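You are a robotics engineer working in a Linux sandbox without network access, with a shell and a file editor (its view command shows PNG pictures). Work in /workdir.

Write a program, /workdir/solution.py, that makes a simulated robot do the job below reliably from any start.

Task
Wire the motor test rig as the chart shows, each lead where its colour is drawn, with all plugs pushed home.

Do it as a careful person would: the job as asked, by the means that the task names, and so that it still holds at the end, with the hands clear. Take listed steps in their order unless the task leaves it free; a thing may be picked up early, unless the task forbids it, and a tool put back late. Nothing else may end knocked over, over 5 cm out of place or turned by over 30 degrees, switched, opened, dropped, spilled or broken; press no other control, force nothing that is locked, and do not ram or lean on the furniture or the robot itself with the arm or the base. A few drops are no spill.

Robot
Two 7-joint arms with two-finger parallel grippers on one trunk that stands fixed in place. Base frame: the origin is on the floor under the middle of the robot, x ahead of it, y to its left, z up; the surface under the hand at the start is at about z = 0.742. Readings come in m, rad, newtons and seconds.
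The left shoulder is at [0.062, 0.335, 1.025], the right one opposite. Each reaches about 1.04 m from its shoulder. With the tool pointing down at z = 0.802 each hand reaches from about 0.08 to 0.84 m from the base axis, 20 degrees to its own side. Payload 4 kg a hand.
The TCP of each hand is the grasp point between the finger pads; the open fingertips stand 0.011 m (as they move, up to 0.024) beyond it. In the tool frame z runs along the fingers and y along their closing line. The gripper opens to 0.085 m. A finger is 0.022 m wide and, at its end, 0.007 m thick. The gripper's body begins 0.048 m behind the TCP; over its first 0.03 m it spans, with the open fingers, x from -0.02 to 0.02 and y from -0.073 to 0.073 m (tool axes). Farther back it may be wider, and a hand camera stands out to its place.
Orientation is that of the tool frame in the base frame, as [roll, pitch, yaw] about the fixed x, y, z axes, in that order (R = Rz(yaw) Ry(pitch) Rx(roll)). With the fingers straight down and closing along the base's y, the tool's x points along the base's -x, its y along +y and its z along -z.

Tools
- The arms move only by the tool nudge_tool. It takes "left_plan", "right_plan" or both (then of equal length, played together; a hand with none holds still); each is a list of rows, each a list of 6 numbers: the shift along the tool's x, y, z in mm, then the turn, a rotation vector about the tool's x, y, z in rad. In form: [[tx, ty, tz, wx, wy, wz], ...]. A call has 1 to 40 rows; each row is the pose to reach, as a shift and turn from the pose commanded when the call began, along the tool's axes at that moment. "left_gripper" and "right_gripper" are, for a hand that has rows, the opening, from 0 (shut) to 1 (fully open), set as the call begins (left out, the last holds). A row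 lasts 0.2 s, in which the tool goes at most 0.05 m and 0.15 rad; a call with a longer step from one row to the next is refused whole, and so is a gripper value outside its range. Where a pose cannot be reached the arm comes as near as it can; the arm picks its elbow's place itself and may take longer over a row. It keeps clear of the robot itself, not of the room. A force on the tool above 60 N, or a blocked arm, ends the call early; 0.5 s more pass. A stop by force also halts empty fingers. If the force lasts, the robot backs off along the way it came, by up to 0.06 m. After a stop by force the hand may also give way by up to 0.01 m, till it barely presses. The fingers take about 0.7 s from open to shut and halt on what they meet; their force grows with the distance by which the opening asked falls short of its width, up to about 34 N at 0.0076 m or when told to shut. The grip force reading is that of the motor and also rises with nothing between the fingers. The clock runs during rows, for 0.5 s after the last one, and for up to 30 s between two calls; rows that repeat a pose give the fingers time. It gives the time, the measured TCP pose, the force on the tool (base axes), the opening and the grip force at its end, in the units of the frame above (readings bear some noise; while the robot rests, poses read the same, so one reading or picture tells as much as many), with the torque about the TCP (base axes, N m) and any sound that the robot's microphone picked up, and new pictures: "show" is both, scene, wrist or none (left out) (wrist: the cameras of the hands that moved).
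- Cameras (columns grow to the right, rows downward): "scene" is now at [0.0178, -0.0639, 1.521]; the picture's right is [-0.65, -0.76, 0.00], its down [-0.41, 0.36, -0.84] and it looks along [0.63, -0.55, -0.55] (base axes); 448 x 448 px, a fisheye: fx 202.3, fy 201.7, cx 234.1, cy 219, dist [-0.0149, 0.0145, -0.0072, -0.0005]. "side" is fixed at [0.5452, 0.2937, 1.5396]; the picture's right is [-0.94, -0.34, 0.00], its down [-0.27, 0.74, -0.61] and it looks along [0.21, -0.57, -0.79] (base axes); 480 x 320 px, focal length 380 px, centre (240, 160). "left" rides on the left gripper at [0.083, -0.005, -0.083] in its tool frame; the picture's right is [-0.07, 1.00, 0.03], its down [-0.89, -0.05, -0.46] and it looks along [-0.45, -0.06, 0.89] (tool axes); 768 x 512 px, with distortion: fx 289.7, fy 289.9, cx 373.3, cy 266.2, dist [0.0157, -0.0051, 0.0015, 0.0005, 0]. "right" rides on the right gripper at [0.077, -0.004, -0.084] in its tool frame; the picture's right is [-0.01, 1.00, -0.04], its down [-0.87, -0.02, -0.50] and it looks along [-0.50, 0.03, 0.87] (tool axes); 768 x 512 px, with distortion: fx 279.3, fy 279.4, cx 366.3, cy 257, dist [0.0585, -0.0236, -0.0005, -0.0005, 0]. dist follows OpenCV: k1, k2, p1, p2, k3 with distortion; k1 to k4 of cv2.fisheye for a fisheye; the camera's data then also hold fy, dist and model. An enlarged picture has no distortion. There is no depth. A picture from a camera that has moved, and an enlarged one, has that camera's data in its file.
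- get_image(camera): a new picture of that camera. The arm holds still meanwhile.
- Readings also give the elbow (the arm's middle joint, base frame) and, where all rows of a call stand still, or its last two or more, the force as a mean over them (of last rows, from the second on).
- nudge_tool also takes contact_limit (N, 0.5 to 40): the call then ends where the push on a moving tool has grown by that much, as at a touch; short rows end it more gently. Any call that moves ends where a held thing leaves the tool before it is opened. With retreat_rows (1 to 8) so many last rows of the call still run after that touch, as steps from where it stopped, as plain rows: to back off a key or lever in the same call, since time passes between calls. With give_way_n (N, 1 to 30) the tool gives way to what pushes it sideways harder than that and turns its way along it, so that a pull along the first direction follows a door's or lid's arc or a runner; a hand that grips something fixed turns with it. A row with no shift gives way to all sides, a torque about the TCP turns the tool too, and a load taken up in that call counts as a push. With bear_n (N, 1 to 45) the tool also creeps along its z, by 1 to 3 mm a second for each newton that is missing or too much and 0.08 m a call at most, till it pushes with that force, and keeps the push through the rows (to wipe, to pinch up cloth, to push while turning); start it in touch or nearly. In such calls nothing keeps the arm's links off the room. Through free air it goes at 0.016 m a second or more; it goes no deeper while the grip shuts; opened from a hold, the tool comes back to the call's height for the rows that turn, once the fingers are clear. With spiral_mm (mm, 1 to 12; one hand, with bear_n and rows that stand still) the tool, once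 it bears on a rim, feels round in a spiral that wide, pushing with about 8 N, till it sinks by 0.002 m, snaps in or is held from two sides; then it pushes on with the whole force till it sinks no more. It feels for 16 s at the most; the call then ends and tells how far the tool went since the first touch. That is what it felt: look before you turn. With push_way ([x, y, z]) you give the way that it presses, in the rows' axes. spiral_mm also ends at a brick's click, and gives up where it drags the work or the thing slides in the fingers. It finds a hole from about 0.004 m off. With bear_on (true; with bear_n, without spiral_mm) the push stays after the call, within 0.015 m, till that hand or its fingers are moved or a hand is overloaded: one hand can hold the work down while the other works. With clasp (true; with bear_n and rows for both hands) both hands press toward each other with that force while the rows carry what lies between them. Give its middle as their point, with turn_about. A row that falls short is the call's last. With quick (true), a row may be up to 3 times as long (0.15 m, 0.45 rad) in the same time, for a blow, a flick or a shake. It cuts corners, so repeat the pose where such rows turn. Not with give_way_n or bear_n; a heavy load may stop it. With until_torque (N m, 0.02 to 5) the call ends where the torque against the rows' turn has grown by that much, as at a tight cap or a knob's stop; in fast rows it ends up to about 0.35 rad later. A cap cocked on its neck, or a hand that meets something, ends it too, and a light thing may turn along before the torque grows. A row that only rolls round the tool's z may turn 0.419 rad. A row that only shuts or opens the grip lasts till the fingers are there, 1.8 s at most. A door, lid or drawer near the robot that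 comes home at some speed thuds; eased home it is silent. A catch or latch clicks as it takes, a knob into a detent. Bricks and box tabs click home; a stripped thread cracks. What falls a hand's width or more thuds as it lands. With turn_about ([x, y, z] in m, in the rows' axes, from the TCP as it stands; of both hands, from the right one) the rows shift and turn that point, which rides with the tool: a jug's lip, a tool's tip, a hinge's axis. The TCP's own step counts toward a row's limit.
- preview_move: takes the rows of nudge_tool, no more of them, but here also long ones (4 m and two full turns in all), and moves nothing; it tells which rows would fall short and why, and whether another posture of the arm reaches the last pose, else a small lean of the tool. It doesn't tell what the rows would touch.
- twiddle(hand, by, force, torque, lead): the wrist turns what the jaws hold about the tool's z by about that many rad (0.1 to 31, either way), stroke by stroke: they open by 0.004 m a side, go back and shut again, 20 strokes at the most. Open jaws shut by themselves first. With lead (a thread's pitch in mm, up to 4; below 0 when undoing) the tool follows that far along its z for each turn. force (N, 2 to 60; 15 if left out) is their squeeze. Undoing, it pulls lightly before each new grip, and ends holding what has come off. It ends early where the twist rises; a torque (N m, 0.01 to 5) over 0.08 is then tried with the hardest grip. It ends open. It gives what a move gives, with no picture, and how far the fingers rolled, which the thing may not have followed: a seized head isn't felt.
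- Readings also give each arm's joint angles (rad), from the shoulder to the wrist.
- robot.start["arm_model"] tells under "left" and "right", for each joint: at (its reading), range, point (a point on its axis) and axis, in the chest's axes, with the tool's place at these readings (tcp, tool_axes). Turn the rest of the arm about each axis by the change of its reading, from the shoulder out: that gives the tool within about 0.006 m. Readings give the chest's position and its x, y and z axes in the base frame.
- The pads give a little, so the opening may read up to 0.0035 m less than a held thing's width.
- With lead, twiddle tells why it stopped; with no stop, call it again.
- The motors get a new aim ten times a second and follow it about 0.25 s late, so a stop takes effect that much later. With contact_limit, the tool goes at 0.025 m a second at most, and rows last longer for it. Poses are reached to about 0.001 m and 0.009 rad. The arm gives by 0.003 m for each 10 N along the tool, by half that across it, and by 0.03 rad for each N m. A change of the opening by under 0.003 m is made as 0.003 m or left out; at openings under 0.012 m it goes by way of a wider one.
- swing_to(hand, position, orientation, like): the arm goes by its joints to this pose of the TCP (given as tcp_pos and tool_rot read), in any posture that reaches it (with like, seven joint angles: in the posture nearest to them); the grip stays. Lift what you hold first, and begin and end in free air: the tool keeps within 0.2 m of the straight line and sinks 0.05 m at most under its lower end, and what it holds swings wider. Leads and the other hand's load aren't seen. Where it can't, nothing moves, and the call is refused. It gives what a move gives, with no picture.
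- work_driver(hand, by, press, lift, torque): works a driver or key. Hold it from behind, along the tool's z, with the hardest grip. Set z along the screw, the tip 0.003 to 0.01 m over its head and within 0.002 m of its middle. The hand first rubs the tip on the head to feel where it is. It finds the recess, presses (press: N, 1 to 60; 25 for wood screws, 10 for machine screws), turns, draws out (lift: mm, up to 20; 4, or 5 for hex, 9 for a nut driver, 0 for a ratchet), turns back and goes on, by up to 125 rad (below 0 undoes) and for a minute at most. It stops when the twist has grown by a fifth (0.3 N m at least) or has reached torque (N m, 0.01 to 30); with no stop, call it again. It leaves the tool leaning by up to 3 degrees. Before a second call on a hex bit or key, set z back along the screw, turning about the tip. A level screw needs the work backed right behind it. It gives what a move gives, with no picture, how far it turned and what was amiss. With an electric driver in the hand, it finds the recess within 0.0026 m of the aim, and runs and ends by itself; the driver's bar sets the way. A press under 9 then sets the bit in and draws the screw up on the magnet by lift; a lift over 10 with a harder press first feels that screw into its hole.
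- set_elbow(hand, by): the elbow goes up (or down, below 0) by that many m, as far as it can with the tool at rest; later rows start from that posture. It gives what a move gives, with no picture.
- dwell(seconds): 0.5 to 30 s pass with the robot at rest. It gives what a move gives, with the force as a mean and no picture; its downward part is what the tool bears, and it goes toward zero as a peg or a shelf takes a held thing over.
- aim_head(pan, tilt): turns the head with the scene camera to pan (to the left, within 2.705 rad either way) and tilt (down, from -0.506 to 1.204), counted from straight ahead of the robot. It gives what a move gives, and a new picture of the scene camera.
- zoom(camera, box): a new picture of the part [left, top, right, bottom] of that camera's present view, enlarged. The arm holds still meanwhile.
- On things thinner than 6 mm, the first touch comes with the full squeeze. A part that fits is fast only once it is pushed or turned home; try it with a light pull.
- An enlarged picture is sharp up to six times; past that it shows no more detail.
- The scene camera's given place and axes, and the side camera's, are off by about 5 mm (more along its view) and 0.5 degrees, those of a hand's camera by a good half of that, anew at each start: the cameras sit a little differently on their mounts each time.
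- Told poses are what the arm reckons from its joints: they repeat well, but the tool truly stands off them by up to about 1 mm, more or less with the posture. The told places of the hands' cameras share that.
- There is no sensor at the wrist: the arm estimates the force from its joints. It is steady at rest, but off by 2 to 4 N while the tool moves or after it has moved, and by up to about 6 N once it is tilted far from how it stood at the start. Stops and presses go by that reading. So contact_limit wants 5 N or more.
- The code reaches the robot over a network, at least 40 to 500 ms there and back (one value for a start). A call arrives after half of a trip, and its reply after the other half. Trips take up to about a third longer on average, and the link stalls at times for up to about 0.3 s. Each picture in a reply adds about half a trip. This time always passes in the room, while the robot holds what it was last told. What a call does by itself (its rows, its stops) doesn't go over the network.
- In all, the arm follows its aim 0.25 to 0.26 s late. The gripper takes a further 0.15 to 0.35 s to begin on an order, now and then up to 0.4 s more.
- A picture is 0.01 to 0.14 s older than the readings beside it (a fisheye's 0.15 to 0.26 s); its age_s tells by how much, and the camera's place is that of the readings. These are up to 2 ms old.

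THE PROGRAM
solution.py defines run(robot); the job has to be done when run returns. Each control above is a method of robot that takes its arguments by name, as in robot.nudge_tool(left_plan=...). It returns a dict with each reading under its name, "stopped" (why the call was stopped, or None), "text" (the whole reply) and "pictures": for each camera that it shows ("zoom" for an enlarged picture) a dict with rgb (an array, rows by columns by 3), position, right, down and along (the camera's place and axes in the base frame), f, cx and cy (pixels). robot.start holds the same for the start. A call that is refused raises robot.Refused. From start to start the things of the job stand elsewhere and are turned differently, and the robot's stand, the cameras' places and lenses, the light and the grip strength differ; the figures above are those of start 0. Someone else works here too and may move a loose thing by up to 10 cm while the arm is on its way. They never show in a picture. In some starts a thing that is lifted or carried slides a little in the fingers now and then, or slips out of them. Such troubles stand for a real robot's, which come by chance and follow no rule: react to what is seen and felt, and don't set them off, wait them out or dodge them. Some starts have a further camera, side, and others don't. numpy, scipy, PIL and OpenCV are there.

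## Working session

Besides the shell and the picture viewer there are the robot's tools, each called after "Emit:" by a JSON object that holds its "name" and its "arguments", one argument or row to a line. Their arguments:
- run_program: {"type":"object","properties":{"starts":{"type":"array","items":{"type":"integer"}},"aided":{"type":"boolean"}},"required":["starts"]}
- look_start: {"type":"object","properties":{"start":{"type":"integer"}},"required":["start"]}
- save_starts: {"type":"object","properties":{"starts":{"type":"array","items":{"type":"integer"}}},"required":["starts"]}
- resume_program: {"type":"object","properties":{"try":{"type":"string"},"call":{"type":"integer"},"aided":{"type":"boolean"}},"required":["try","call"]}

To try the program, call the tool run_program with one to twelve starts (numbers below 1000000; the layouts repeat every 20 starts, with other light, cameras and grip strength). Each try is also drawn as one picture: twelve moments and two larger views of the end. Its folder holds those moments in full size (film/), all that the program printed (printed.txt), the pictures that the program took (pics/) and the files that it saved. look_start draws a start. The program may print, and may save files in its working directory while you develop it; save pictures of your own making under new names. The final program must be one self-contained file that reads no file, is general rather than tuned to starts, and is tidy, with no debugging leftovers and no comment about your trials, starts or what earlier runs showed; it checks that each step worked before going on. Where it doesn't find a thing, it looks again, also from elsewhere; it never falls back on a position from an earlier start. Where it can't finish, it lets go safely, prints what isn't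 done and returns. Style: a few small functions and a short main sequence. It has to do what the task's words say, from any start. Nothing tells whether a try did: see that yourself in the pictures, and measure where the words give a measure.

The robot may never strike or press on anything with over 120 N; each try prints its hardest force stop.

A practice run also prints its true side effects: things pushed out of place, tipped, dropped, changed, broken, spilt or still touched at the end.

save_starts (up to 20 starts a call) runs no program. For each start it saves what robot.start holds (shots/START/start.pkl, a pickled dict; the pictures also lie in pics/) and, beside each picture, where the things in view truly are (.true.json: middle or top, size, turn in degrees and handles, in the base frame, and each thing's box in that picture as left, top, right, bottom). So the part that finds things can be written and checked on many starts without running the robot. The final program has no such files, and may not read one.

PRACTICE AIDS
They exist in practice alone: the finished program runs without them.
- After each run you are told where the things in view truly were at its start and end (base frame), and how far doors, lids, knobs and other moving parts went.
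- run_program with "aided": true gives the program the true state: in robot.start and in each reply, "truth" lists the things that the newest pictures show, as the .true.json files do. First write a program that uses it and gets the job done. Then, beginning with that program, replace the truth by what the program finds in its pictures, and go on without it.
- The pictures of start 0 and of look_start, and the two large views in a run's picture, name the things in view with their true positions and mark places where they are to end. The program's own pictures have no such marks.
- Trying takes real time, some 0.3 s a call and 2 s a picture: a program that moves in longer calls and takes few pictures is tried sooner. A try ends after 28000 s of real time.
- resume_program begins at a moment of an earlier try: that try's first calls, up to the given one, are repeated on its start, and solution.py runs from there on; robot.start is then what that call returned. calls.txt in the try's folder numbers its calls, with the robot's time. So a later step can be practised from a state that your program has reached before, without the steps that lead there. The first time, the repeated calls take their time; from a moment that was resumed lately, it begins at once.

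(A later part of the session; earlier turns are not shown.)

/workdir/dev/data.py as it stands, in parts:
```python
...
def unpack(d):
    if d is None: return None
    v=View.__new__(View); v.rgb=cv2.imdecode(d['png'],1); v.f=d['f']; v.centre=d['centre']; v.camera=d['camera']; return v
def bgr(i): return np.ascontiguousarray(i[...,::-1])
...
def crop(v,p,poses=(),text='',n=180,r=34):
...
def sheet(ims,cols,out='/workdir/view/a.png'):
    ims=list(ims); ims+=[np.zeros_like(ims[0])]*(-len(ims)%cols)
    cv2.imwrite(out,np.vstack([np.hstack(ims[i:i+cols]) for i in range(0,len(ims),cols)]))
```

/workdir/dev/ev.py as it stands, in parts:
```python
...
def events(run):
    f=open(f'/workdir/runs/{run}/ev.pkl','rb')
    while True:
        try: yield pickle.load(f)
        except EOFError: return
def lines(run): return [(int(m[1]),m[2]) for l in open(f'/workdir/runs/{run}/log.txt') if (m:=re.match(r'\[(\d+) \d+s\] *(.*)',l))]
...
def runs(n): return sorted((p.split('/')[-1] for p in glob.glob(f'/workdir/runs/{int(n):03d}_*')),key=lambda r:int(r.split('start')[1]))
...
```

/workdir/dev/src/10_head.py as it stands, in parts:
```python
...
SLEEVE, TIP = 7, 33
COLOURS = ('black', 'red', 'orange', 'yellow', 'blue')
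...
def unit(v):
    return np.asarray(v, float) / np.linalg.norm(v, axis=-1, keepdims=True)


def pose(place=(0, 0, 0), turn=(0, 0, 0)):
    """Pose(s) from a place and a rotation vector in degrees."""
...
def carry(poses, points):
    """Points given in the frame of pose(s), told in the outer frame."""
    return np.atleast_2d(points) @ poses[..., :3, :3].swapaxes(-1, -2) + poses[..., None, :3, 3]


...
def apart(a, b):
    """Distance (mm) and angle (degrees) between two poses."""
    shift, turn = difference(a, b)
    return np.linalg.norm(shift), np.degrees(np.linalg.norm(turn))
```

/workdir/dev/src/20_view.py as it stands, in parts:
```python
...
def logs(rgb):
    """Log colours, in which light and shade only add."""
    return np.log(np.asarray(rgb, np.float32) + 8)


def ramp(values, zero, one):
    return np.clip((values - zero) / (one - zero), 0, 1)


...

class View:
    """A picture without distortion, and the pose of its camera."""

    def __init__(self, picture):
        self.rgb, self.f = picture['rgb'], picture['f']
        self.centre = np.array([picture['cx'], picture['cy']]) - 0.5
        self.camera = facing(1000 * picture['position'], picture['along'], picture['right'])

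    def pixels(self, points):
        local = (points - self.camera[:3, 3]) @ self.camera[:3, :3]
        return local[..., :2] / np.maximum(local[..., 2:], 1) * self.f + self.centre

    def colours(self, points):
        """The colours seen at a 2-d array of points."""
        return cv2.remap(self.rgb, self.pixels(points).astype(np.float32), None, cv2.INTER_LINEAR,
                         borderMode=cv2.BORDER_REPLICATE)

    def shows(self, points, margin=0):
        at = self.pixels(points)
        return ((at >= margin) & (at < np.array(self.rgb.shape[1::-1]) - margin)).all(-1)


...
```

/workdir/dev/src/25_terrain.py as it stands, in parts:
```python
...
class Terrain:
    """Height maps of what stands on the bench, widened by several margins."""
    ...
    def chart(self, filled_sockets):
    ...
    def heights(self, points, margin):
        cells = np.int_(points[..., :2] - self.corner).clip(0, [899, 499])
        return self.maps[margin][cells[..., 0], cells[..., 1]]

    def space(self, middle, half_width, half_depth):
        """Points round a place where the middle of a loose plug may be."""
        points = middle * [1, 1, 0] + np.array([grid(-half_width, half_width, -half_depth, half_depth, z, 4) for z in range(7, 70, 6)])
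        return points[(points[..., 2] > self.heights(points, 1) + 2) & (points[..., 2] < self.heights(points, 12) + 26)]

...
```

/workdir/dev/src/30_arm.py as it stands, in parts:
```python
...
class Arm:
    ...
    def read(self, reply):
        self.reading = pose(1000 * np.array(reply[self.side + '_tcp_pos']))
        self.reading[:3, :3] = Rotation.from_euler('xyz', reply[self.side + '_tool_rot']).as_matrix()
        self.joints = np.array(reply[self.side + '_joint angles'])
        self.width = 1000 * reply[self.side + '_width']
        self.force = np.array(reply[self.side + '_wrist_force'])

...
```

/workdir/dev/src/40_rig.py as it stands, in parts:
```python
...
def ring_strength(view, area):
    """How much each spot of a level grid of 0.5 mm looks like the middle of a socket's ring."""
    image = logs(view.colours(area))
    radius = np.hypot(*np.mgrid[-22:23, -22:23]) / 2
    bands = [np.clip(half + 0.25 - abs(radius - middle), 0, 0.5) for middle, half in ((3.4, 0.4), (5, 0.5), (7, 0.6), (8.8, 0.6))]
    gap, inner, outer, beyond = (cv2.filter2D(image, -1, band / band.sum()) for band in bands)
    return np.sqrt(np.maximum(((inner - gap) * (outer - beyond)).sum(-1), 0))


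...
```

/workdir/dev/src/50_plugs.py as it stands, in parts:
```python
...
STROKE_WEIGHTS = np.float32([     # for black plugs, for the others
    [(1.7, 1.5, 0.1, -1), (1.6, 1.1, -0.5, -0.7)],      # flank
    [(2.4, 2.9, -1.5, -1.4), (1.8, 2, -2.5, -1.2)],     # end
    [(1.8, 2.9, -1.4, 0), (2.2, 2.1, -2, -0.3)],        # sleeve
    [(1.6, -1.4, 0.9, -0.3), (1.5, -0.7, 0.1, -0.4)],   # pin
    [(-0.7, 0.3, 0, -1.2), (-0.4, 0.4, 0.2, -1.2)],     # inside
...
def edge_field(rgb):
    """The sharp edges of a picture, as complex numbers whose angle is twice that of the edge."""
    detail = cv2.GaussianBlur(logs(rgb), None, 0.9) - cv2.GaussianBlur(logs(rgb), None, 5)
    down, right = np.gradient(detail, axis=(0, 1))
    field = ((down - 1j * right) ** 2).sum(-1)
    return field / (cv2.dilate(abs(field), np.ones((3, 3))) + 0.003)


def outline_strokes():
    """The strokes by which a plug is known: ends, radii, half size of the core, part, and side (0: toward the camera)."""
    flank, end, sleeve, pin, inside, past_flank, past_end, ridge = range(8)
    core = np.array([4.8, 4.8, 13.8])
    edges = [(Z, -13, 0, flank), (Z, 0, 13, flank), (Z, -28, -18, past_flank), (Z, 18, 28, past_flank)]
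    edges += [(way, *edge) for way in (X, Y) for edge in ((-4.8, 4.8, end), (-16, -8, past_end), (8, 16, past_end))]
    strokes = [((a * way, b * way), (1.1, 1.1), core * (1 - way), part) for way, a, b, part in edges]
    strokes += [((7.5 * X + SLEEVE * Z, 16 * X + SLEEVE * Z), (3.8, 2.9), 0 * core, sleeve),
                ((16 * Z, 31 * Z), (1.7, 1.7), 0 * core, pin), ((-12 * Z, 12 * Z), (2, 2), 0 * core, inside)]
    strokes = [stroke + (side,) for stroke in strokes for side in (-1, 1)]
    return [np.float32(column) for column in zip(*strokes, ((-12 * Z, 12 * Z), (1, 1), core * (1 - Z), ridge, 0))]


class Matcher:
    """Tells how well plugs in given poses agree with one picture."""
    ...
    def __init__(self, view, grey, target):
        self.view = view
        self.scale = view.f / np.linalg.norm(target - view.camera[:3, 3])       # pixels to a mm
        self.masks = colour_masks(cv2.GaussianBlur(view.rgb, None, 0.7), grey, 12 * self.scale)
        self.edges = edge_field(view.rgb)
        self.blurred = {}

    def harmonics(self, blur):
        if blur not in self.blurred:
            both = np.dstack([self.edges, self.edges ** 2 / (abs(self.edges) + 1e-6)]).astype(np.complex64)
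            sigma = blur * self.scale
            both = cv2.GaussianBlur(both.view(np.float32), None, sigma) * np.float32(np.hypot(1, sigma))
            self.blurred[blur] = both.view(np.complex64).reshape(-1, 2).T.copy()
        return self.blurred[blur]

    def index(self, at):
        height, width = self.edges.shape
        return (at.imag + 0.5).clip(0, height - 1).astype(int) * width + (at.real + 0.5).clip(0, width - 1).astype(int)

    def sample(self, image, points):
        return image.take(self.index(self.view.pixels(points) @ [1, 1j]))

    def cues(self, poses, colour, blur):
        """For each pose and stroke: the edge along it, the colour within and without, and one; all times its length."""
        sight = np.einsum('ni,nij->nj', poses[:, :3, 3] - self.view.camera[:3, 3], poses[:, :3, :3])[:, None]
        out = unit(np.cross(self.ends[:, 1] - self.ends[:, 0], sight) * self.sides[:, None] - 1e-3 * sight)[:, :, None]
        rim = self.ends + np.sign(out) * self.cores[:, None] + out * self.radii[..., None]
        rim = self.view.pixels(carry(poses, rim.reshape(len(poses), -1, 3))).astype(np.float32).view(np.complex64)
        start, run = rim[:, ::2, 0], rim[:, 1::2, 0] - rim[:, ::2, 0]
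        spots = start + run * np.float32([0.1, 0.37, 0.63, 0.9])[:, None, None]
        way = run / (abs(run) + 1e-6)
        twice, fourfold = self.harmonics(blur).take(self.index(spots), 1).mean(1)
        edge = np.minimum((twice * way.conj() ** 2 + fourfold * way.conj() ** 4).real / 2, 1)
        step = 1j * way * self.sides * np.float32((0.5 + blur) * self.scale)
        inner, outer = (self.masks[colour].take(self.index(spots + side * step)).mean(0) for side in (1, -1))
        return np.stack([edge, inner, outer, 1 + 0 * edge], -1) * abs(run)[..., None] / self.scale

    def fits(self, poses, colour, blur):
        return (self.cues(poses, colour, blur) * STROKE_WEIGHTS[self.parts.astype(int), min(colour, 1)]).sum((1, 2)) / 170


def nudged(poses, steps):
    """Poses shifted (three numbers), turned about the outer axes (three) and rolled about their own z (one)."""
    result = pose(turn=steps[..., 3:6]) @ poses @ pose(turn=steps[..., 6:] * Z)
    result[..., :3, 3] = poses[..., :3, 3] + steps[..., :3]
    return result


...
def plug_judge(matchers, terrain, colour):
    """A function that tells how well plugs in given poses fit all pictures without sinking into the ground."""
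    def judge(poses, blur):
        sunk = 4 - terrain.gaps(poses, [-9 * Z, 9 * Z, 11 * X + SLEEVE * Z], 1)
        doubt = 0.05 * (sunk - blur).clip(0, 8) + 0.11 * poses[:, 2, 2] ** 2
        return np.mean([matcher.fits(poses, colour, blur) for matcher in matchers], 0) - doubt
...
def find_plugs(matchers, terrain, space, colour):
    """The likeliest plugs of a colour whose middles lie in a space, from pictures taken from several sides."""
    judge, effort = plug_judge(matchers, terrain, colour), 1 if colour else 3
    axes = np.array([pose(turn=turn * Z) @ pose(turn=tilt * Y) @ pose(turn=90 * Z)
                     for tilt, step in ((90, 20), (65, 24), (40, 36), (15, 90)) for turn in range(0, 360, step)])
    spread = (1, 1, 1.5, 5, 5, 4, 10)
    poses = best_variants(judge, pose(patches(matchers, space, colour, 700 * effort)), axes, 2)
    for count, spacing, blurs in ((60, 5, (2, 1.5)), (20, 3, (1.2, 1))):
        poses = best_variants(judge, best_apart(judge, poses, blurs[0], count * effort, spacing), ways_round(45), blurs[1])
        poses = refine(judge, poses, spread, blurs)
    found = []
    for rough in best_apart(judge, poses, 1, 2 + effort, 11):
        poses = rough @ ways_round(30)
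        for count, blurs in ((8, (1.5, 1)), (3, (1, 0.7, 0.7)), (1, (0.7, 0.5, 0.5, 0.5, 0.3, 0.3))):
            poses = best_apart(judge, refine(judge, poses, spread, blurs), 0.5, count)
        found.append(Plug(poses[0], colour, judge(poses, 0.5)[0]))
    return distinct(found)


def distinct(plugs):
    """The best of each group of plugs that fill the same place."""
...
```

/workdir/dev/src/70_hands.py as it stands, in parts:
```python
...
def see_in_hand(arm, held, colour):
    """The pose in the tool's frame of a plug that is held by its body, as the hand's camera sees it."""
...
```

```bash
cd /workdir/dev && export OMP_NUM_THREADS=1 && cat > t33.py <<'E'
# presses: snap heard against height
from ev import *
from collections import Counter
C=Counter(); first=[]
for N in sys.argv[1:]:
  for r in runs(N):
    L=lines(r); snap=False; o=[]; z0=None
    for i,(n,l) in enumerate(L):
        if l.startswith('plan') : snap=False
        if 'snap' in l: snap=True
        if "'contact_limit': 8" in l: z0=float(re.search(r'at \[(.*?)\]',l)[1].split()[2])-93.9
        if l.startswith('PRESS') and 'top' not in l:
            p=float(l.split()[2]); 
            if p>0.8: o.append(f"{n}:s{l.split()[1]} {z0:.1f}>{p}{'*'*snap}")
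            elif p>-5: C[('home',snap,z0>2)]+=1; first.append(z0)
            snap=False
    if o: print(r,' | '.join(o))
print(C,np.histogram(first,[-2,1,2,3,4,5,6,7,8,10,12,15,30]))
E
python3 t33.py 13 14
```

```text
013_start2 306:s2 6.9>4.4 | 529:s6 14.7>13.1 | 536:s6 14.4>13.5 | 543:s6 8.3>8.2 | 887:s0 12.1>11.6 | 1008:s3 6.9>4.3 | 1015:s3 6.8>4.3 | 1022:s3 7.1>5.0
013_start6 446:s3 6.4>5.9Traceback (most recent call last):
  File "/workdir/dev/t33.py", line 13, in <module>
    p=float(l.split()[2]);
ValueError: could not convert string to float: 'None'
```

```bash
cd /workdir/dev && export OMP_NUM_THREADS=1 && sed -i "s/p=float(l.split()\[2\]);/p=float(l.split()[2].replace('None','-inf'));/" t33.py && python3 t33.py 13 14
```

```text
013_start2 306:s2 6.9>4.4 | 529:s6 14.7>13.1 | 536:s6 14.4>13.5 | 543:s6 8.3>8.2 | 887:s0 12.1>11.6 | 1008:s3 6.9>4.3 | 1015:s3 6.8>4.3 | 1022:s3 7.1>5.0
013_start6 446:s3 6.4>5.9
013_start8 501:s4 10.6>9.6 | 508:s4 10.8>9.7 | 515:s4 10.9>9.9 | 961:s0 11.3>9.9 | 968:s0 11.3>10.1 | 975:s0 10.5>4.8
014_start2 630:s3 8.0>7.6 | 636:s3 7.7>7.4 | 642:s3 8.1>7.6 | 879:s3 7.9>8.0 | 885:s3 7.7>7.7 | 891:s3 8.1>7.4
014_start7 342:s0 6.9>1.5 | 1065:s9 13.2>2.7* | 1070:s9 2.7>2.2 | 1076:s9 3.7>1.9
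014_start9 765:s2 5.8>1.0* | 783:s2 2.4>0.9
014_start11 206:s1 6.1>5.9 | 289:s2 5.4>2.0 | 295:s2 2.9>1.6 | 611:s2 2.8>2.0
014_start13 409:s8 7.0>1.9*
014_start14 434:s3 8.3>1.7* | 723:s2 6.3>1.4* | 747:s3 3.7>3.1 | 752:s3 3.6>3.7
014_start16 351:s2 7.0>3.6 | 357:s2 5.5>3.1 | 363:s2 4.8>2.7
014_start18 160:s0 14.2>13.0 | 166:s0 13.9>13.0 | 172:s0 11.9>11.4 | 642:s3 14.1>13.1 | 648:s3 13.8>10.1 | 654:s3 13.9>7.3
Counter({('home', True, True): 166, ('home', False, False): 63, ('home', True, False): 16, ('home', False, True): 3}) (array([78,  1,  4,  7, 28, 91, 27,  5,  4,  1,  2,  0]), array([-2,  1,  2,  3,  4,  5,  6,  7,  8, 10, 12, 15, 30]))
```

```bash
cd /workdir/dev && export OMP_NUM_THREADS=1 && python3 - <<'E'
import re
p='src/20_view.py'; s=open(p).read()
s=s.replace('''class View:''','''def band_means(image, scale, bands):
    """The means of an image over bands round each pixel. Each has its radius and half width in mm, of scale pixels."""
    reach = int(scale * sum(bands[-1])) + 1
    radius = np.hypot(*np.mgrid[-reach:reach + 1, -reach:reach + 1])
    kernels = [np.clip(scale * half + 0.5 - abs(radius - scale * middle), 0, 1) for middle, half in bands]
    return [cv2.filter2D(image, -1, kernel / kernel.sum()) for kernel in kernels]


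class View:''')
open(p,'w').write(s)
p='src/40_rig.py'; s=open(p).read()
a=s.index("    image = logs(view.colours(area))"); b=s.index("    return np.sqrt(np.maximum(((inner - gap)")
s=s[:a]+"    gap, inner, outer, beyond = band_means(logs(view.colours(area)), 2, ((3.4, 0.4), (5, 0.5), (7, 0.6), (8.8, 0.6)))\n"+s[b:]
open(p,'w').write(s)
E
cat > t34.py <<'E'
from ev import *
T=[]
for r,n,i in (('2',699,1),('16',436,1),('17',540,0),('18',712,2),('12',1172,0),('24',1129,1)):
    e=next(e for e in events('014_start'+r) if e['n']>=n and e['views']); v=unpack(e['views'][i]); sc=v.f/np.linalg.norm(e['target']+50*Z-v.camera[:3,3])
    hole,rim,body=band_means(logs(v.rgb),sc,((0,1.5),(2.65,0.4),(4.6,0.6)))
    eye=np.minimum((rim-hole).min(2),(rim-body).max(2))
    im=bgr(v.rgb); pk=(eye==cv2.dilate(eye,np.ones((15,15))))&(eye>0.12)
    for y,x in zip(*np.nonzero(pk)): cv2.putText(im,f'{eye[y,x]:.2f}'[1:],(x+8,y-6),0,0.7,(0,255,0),2)
    T.append(cv2.resize(im,(570,380),interpolation=cv2.INTER_AREA))
sheet(T,3)
E
python3 t34.py
```

```text
(no output)
```

View /workdir/view/a.png

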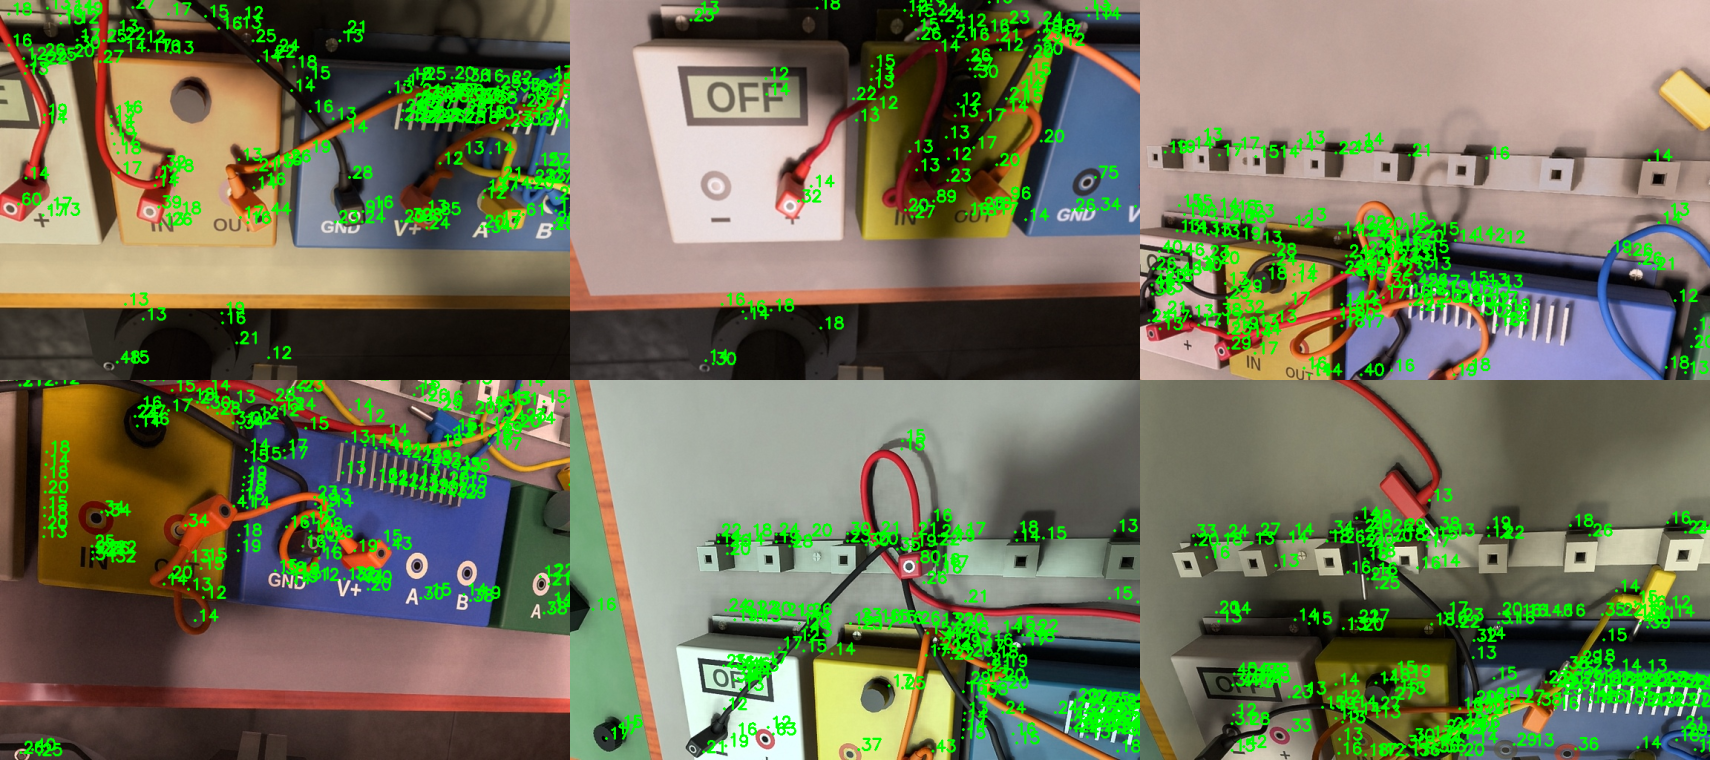

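```bash
cd /workdir/dev && export OMP_NUM_THREADS=1 && cp old/src014/20_view.py old/src014/40_rig.py src/ && cat > t34.py <<'E'
from ev import *
def eye_map(edges,scale):
    reach=int(4.5*scale); rows,cols=np.mgrid[-reach:reach+1,-reach:reach+1]/scale; at=cols+1j*rows
    band=ramp(abs(abs(at)-2.6),1.3,0.7); k=-np.exp(2j*np.angle(at))*band/band.sum()
    return np.min([2*cv2.filter2D(part(edges*t),-1,part(k*t)) for part in (np.real,np.imag) for t in (1,)],0)
T=[]
for r,n,i in (('2',699,1),('16',436,1),('17',540,0),('18',712,2),('12',1172,0),('24',1129,1)):
    e=next(e for e in events('014_start'+r) if e['n']>=n and e['views']); v=unpack(e['views'][i]); sc=v.f/np.linalg.norm(e['target']-v.camera[:3,3])
    eye=eye_map(edge_field(v.rgb),sc)
    im=bgr(v.rgb); pk=(eye==cv2.dilate(eye,np.ones((15,15))))&(eye>0.25)
    for y,x in zip(*np.nonzero(pk)): cv2.putText(im,f'{eye[y,x]:.2f}'[1:],(x+8,y-6),0,0.7,(0,255,0),2)
    T.append(cv2.resize(im,(480,320),interpolation=cv2.INTER_AREA))
sheet(T,3)
E
python3 t34.py
```

```text
(no output)
```

View /workdir/view/a.png

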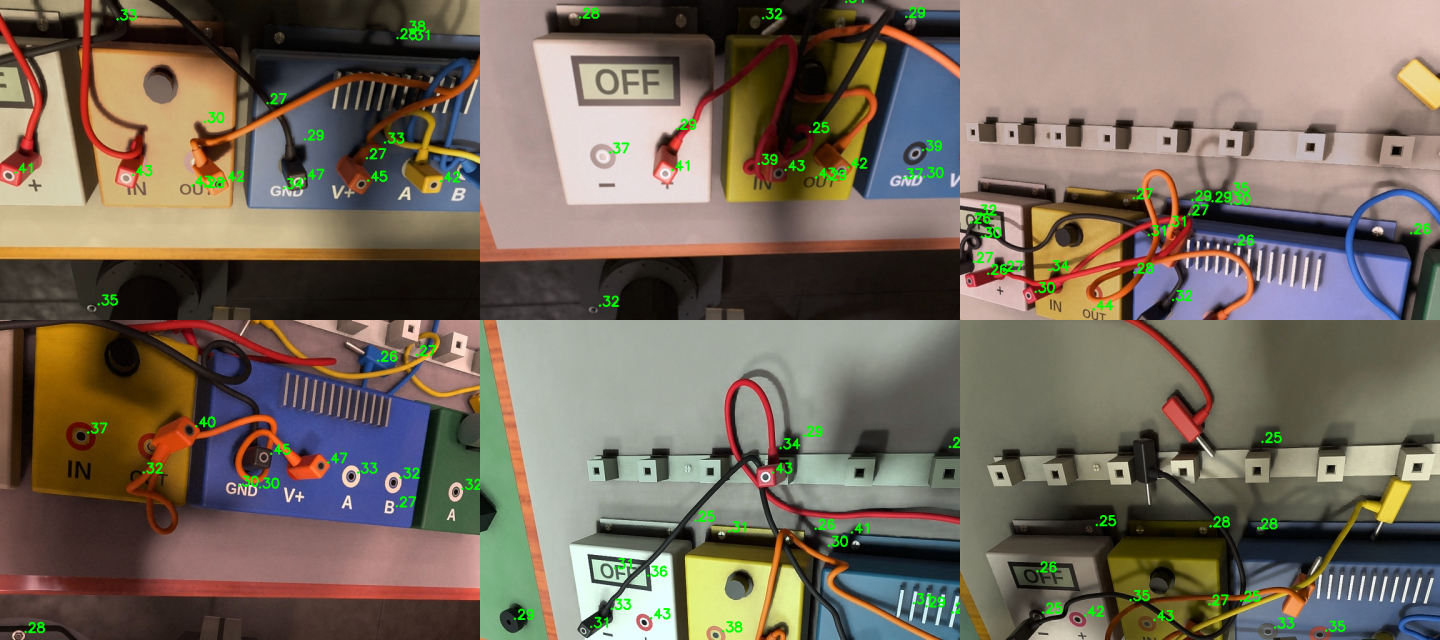

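```bash
cd /workdir/dev && export OMP_NUM_THREADS=1 && cat > sub.py <<'E'
def sub(f,*pairs):
    p='/workdir/dev/'+f; s=open(p).read()
    for a,b in zip(pairs[::2],pairs[1::2]):
        if isinstance(a,tuple):
            i=s.index(a[0]); j=s.index(a[1],i) if a[1] else len(s); s=s[:i]+b+s[j:]
        else:
            assert s.count(a)==1,(s.count(a),a); s=s.replace(a,b)
    open(p,'w').write(s)
E
python3 - <<'E'
from sub import sub
sub('src/50_plugs.py',
'''def outline_strokes():''','''def eye_map(edges, scale):
    """How much the edges run round each pixel as they do round the metal eye in a plug's rear end."""
    rows, columns = (np.indices((2 * int(4 * scale) + 1,) * 2) - int(4 * scale)) / scale
    band = ramp(abs(np.hypot(rows, columns) - 2.6), 1.3, 0.7)
    ring = -np.exp(2j * np.arctan2(rows, columns)) * band / band.sum()
    return ramp(np.minimum(*(cv2.filter2D(part(edges), -1, part(ring)) for part in (np.real, np.imag))), 0.075, 0.2)


def outline_strokes():''',
('    def harmonics(self, blur):','    def index('),'''    def blurred_by(self, blur):
        """Two harmonics of the edges' angles and the eye map, spread out by so many mm."""
        if blur not in self.blurred:
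            both = np.dstack([self.edges, self.edges ** 2 / (abs(self.edges) + 1e-6)]).astype(np.complex64)
            sigma = blur * self.scale
            both = cv2.GaussianBlur(both.view(np.float32), None, sigma) * np.float32(np.hypot(1, sigma))
            eyes = cv2.dilate(self.eyes, np.ones((2 * int(sigma) + 1,) * 2))
            self.blurred[blur] = both.view(np.complex64).reshape(-1, 2).T.copy(), eyes
        return self.blurred[blur]

''',
'        self.blurred = {}','        self.eyes = eye_map(self.edges, self.scale)\n        self.blurred = {}',
'self.harmonics(blur).take','self.blurred_by(blur)[0].take',
('    def fits(self','\n\ndef nudged'),'''    def fits(self, poses, colour, blur):
        """About 1 for a plug in plain view, about 0 for the best that clutter gives."""
        outline = (self.cues(poses, colour, blur) * STROKE_WEIGHTS[self.parts.astype(int), min(colour, 1)]).sum((1, 2))
        rear = carry(poses, -15 * Z)[:, 0]
        shown = ramp((unit(rear - self.view.camera[:3, 3]) * poses[:, :3, 2]).sum(1), 0.55, 0.8)
        return outline / 170 + shown * (0.55 * self.sample(self.blurred_by(blur)[1], rear) - 0.2) + 0.3 * min(colour, 1)
''',
'0.05 * (sunk - blur).clip(0, 8) + 0.11 * poses[:, 2, 2] ** 2','0.05 * (sunk - blur).clip(0, 12) + 0.1 * poses[:, 2, 2].clip(0) ** 2',
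'((90, 20), (65, 24), (40, 36), (15, 90))','((90, 20), (115, 24), (140, 36), (162, 72), (180, 360))')
sub('src/25_terrain.py','range(7, 70, 6)','range(7, 75, 6)','self.heights(points, 12) + 26','self.heights(points, 12) + 34')
E
python3 miss.py
```

```text
014_start1 1011 [-388.86  110.      0.  ] [-341.94  152.75    6.37] local 1.05 [-337.33  161.22    6.56] wide 1.08 [-337.22  161.19    5.99]
014_start12 1185 [128.42 110.     0.  ] [107.08  94.97   5.37] local 0.37 [116.    94.86   6.04] wide 0.37 [116.02  94.81   6.09]
014_start12 1172 [-121.58  110.      0.  ] [-75.33 125.62  40.37] local 0.96 [-75.44 122.2   35.64] wide 0.97 [-75.33 122.04  36.23]
014_start13 770 [151.04 110.     0.  ] [113.46  83.43  31.45] local 0.13 [113.12  83.42  16.04] wide 0.11 [113.36  83.21  16.4 ]
014_start16 957 [169.46 110.     0.  ] [180.91 123.81  41.17] local 1.07 [176.77 121.56  36.54] wide 1.05 [176.74 121.52  36.64]
014_start16 436 [-138.71  -10.      0.  ] [-113.62    4.32   63.17] local 0.39 [-115.64    1.67   58.67] wide 0.72 [-179.87    0.68   55.09]
014_start17 540 [ -1.06 110.     0.  ] [ 1.08 62.76 55.96] local -0.22 [-3.18 65.58 59.21] wide -0.14 [-90.25  12.81  52.93]
014_start2 699 [-42.39 -10.     0.  ] [-69.62   5.16  71.89] local 0.69 [-66.24   1.33  68.35] wide 0.83 [26.33  0.07 55.11]
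014_start7 501 [-126.52  -10.      0.  ] [-45.87 -42.44  25.75] local 0.36 [-34.55 -16.44  54.84] wide 0.74 [-220.5    -1.74   58.18]
014_start18 304 [-116.49  -10.      0.  ] [-216.6     3.18   65.16] local 0.7 [-218.91   -0.76   60.93] wide 0.94 [-12.69  -0.22  53.29]
014_start18 712 [  2.57 -10.     0.  ] [-75.55  -3.76  68.16] local 0.73 [-66.26   4.01  67.64] wide 0.85 [26.39  0.18 54.17]
014_start24 277 [-15.82 110.     0.  ] [-67.76 149.93   7.77] local 0.89 [-76.55 153.82   6.54] wide 0.9 [-76.6  153.92   6.22]
014_start24 298 [-15.82 250.     0.  ] [-34.06 244.41   7.77] local 1.04 [-29.51 235.32   5.32] wide 1.03 [-29.65 235.3    5.89]
014_start24 1129 [-69.03 110.     0.  ] [11.71 51.77 63.77] local 0.39 [ 7.68 43.83 54.41] wide 0.42 [ 7.73 44.13 54.69]
```

View /workdir/view/a.png

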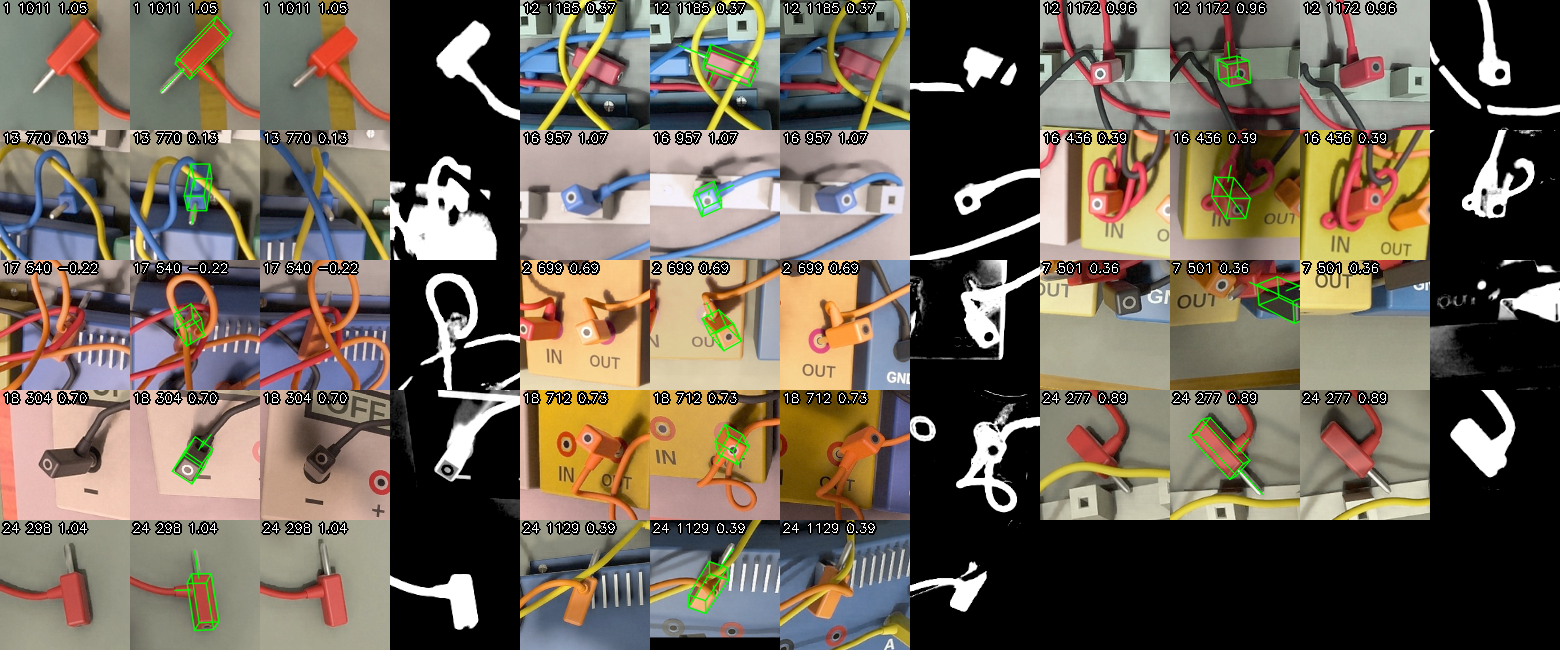

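```bash
cd /workdir/dev && export OMP_NUM_THREADS=1 && cat > t35.py <<'E'
# re-run close scans: all colours; margins between colours, convergence, false positives
from ev import *
import time
from multiprocessing import Pool
cv2.setNumThreads(1)
def work(r):
    out=[]; T=Terrain()
    for e in [e for e in events(r) if e['kind']=='inspect'][int(sys.argv[2])::2]:
        T.chart(e['filled']); tg=e['rough'][0][:3,3]; V=[unpack(d) for d in e['views']]; M=[Matcher(v,e['grey'],tg) for v in V]; P,c,_=e['plug']
        t=time.time(); A=[p for k in range(5) for p in find_plugs(M,T,T.space(tg,68,53),k)]; F=distinct(A); t=time.time()-t
        J=[plug_judge(M,T,k) for k in range(5)]; k=min(F,key=lambda k:apart(k.pose,P)[0]-20*k.fit)
        out.append(dict(r=r,n=e['n'],c=c,ref=[j(P[None],.5)[0] for j in J],got=k.fit,gc=k.colour,d=apart(k.pose,P),t=t,others=[(p.fit,p.colour,[crop(V[i],p.pose[:3,3],[p.pose]*(i==0),f"{r[9:]} {e['n']} {COLOURS[p.colour][:3]} {p.fit:.2f}"*(i==0),110,30) for i in (0,1)]) for p in F if p is not k and p.fit>0]))
    return out
if __name__=='__main__':
    R=sum(Pool(2).map(work,runs(sys.argv[1]),1),[]); pickle.dump(R,open('t35.pkl','wb'))
    print(len(R),'t',np.mean([q['t'] for q in R]))
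    print('margin',sorted((round(q['ref'][q['c']]-max(np.delete(q['ref'],q['c'])),2).item(),q['c'].__int__(),q['r'][9:],q['n']) for q in R)[:8])
    print('lost',[(q['r'][9:],q['n'],round(q['got']-q['ref'][q['c']],2).item(),np.round(q['d']).tolist()) for q in R if q['got']<q['ref'][q['c']]-.05 or q['gc']!=q['c']])
    O=sorted((o for q in R for o in q['others']),key=lambda o:-o[0]); print([sum(o[1]==c and a<o[0]<b for o in O) for c in range(5) for a,b in ((0,.15),(.15,.3),(.3,.5))])
    K=[o for o in O if o[0]<.6 and o[1]][:42]+[o for o in O if o[0]<.55 and not o[1]][:14]; sheet([t for o in K for t in o[2]],14)
E
timeout 570 python3 t35.py 14 0
```

```text
106 t 6.6919735827535956
margin [(0.29, 0, '14', 238), (0.5, 0, '24', 77), (0.54, 0, '7', 686), (0.54, 2, '17', 409), (0.58, 2, '17', 370), (0.62, 0, '7', 379), (0.62, 3, '24', 883), (0.64, 0, '13', 138)]
lost [('12', 601, -0.06, [1.0, 92.0])]
[np.int64(41), np.int64(4), np.int64(3), np.int64(9), np.int64(2), np.int64(1), np.int64(18), np.int64(6), np.int64(2), np.int64(22), np.int64(7), np.int64(0), np.int64(33), np.int64(2), np.int64(0)]
```

View /workdir/view/a.png

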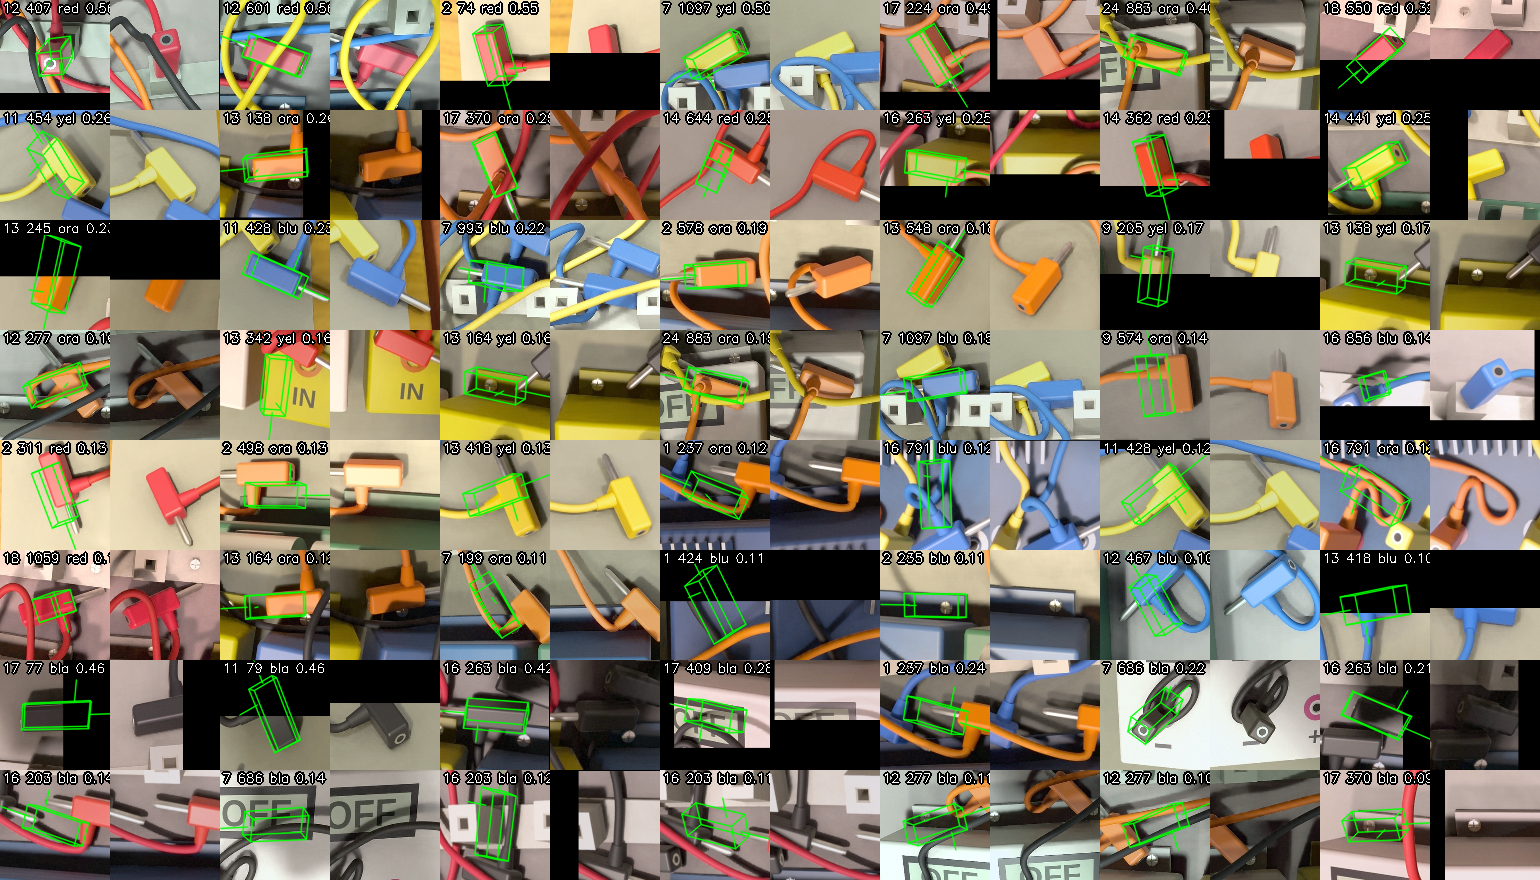

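```bash
cd /workdir/dev && export OMP_NUM_THREADS=1 && cat > t36.py <<'E'
# in-hand fits, old (magenta) against new (green), where they differ or are poor
from ev import *
import types
R=[]
for r in runs(sys.argv[1]):
    W={n:float(l.split()[-1]) for n,l in lines(r) if l.startswith('in hand')}
    for e in events(r):
        if e['kind']!='hand': continue
        v=unpack(e['views'][-1]); P,c,f=e['plug']
        def picture(*a): u=unpack(e['views'][-1]); return u
        arm=types.SimpleNamespace(picture=picture,tool=np.eye(4),grey=e['grey'],width=W[e['n']])
        try: Q=see_in_hand(arm,e['held'],c)
        except Setback: Q=e['held']
        M=Matcher(v,e['grey'],P[:3,3]); d=np.linalg.norm(((carry(Q,TIP*Z)-carry(P,TIP*Z))@P[:3,:3])[0,:2]); fit=M.fits(Q[None],c,.5)[0]
        sl=lambda h:round(np.degrees(np.arctan2(h[0,2],h[2,2])))
        R.append((d,fit,crop(v,carry(Q,8*Z)[0],[Q,P][:1+(d>1)],f"{r[9:]} {e['n']} f{fit:.2f} {sl(e['held'])} {sl(P)} {sl(Q)} w{W[e['n']]:.0f}",200,30)))
print(len(R),np.percentile([q[0] for q in R],[50,90,95,99]),np.percentile([q[1] for q in R],[1,5,10,50]))
R.sort(key=lambda q:-q[0]); sheet([q[2] for q in R[:16]+sorted(R[16:],key=lambda q:q[1])[:16]],8)
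E
timeout 570 python3 t36.py 14
```

```text
223 [ 0.39  1.18  1.56 13.05] [0.21 0.45 0.49 0.74]
```

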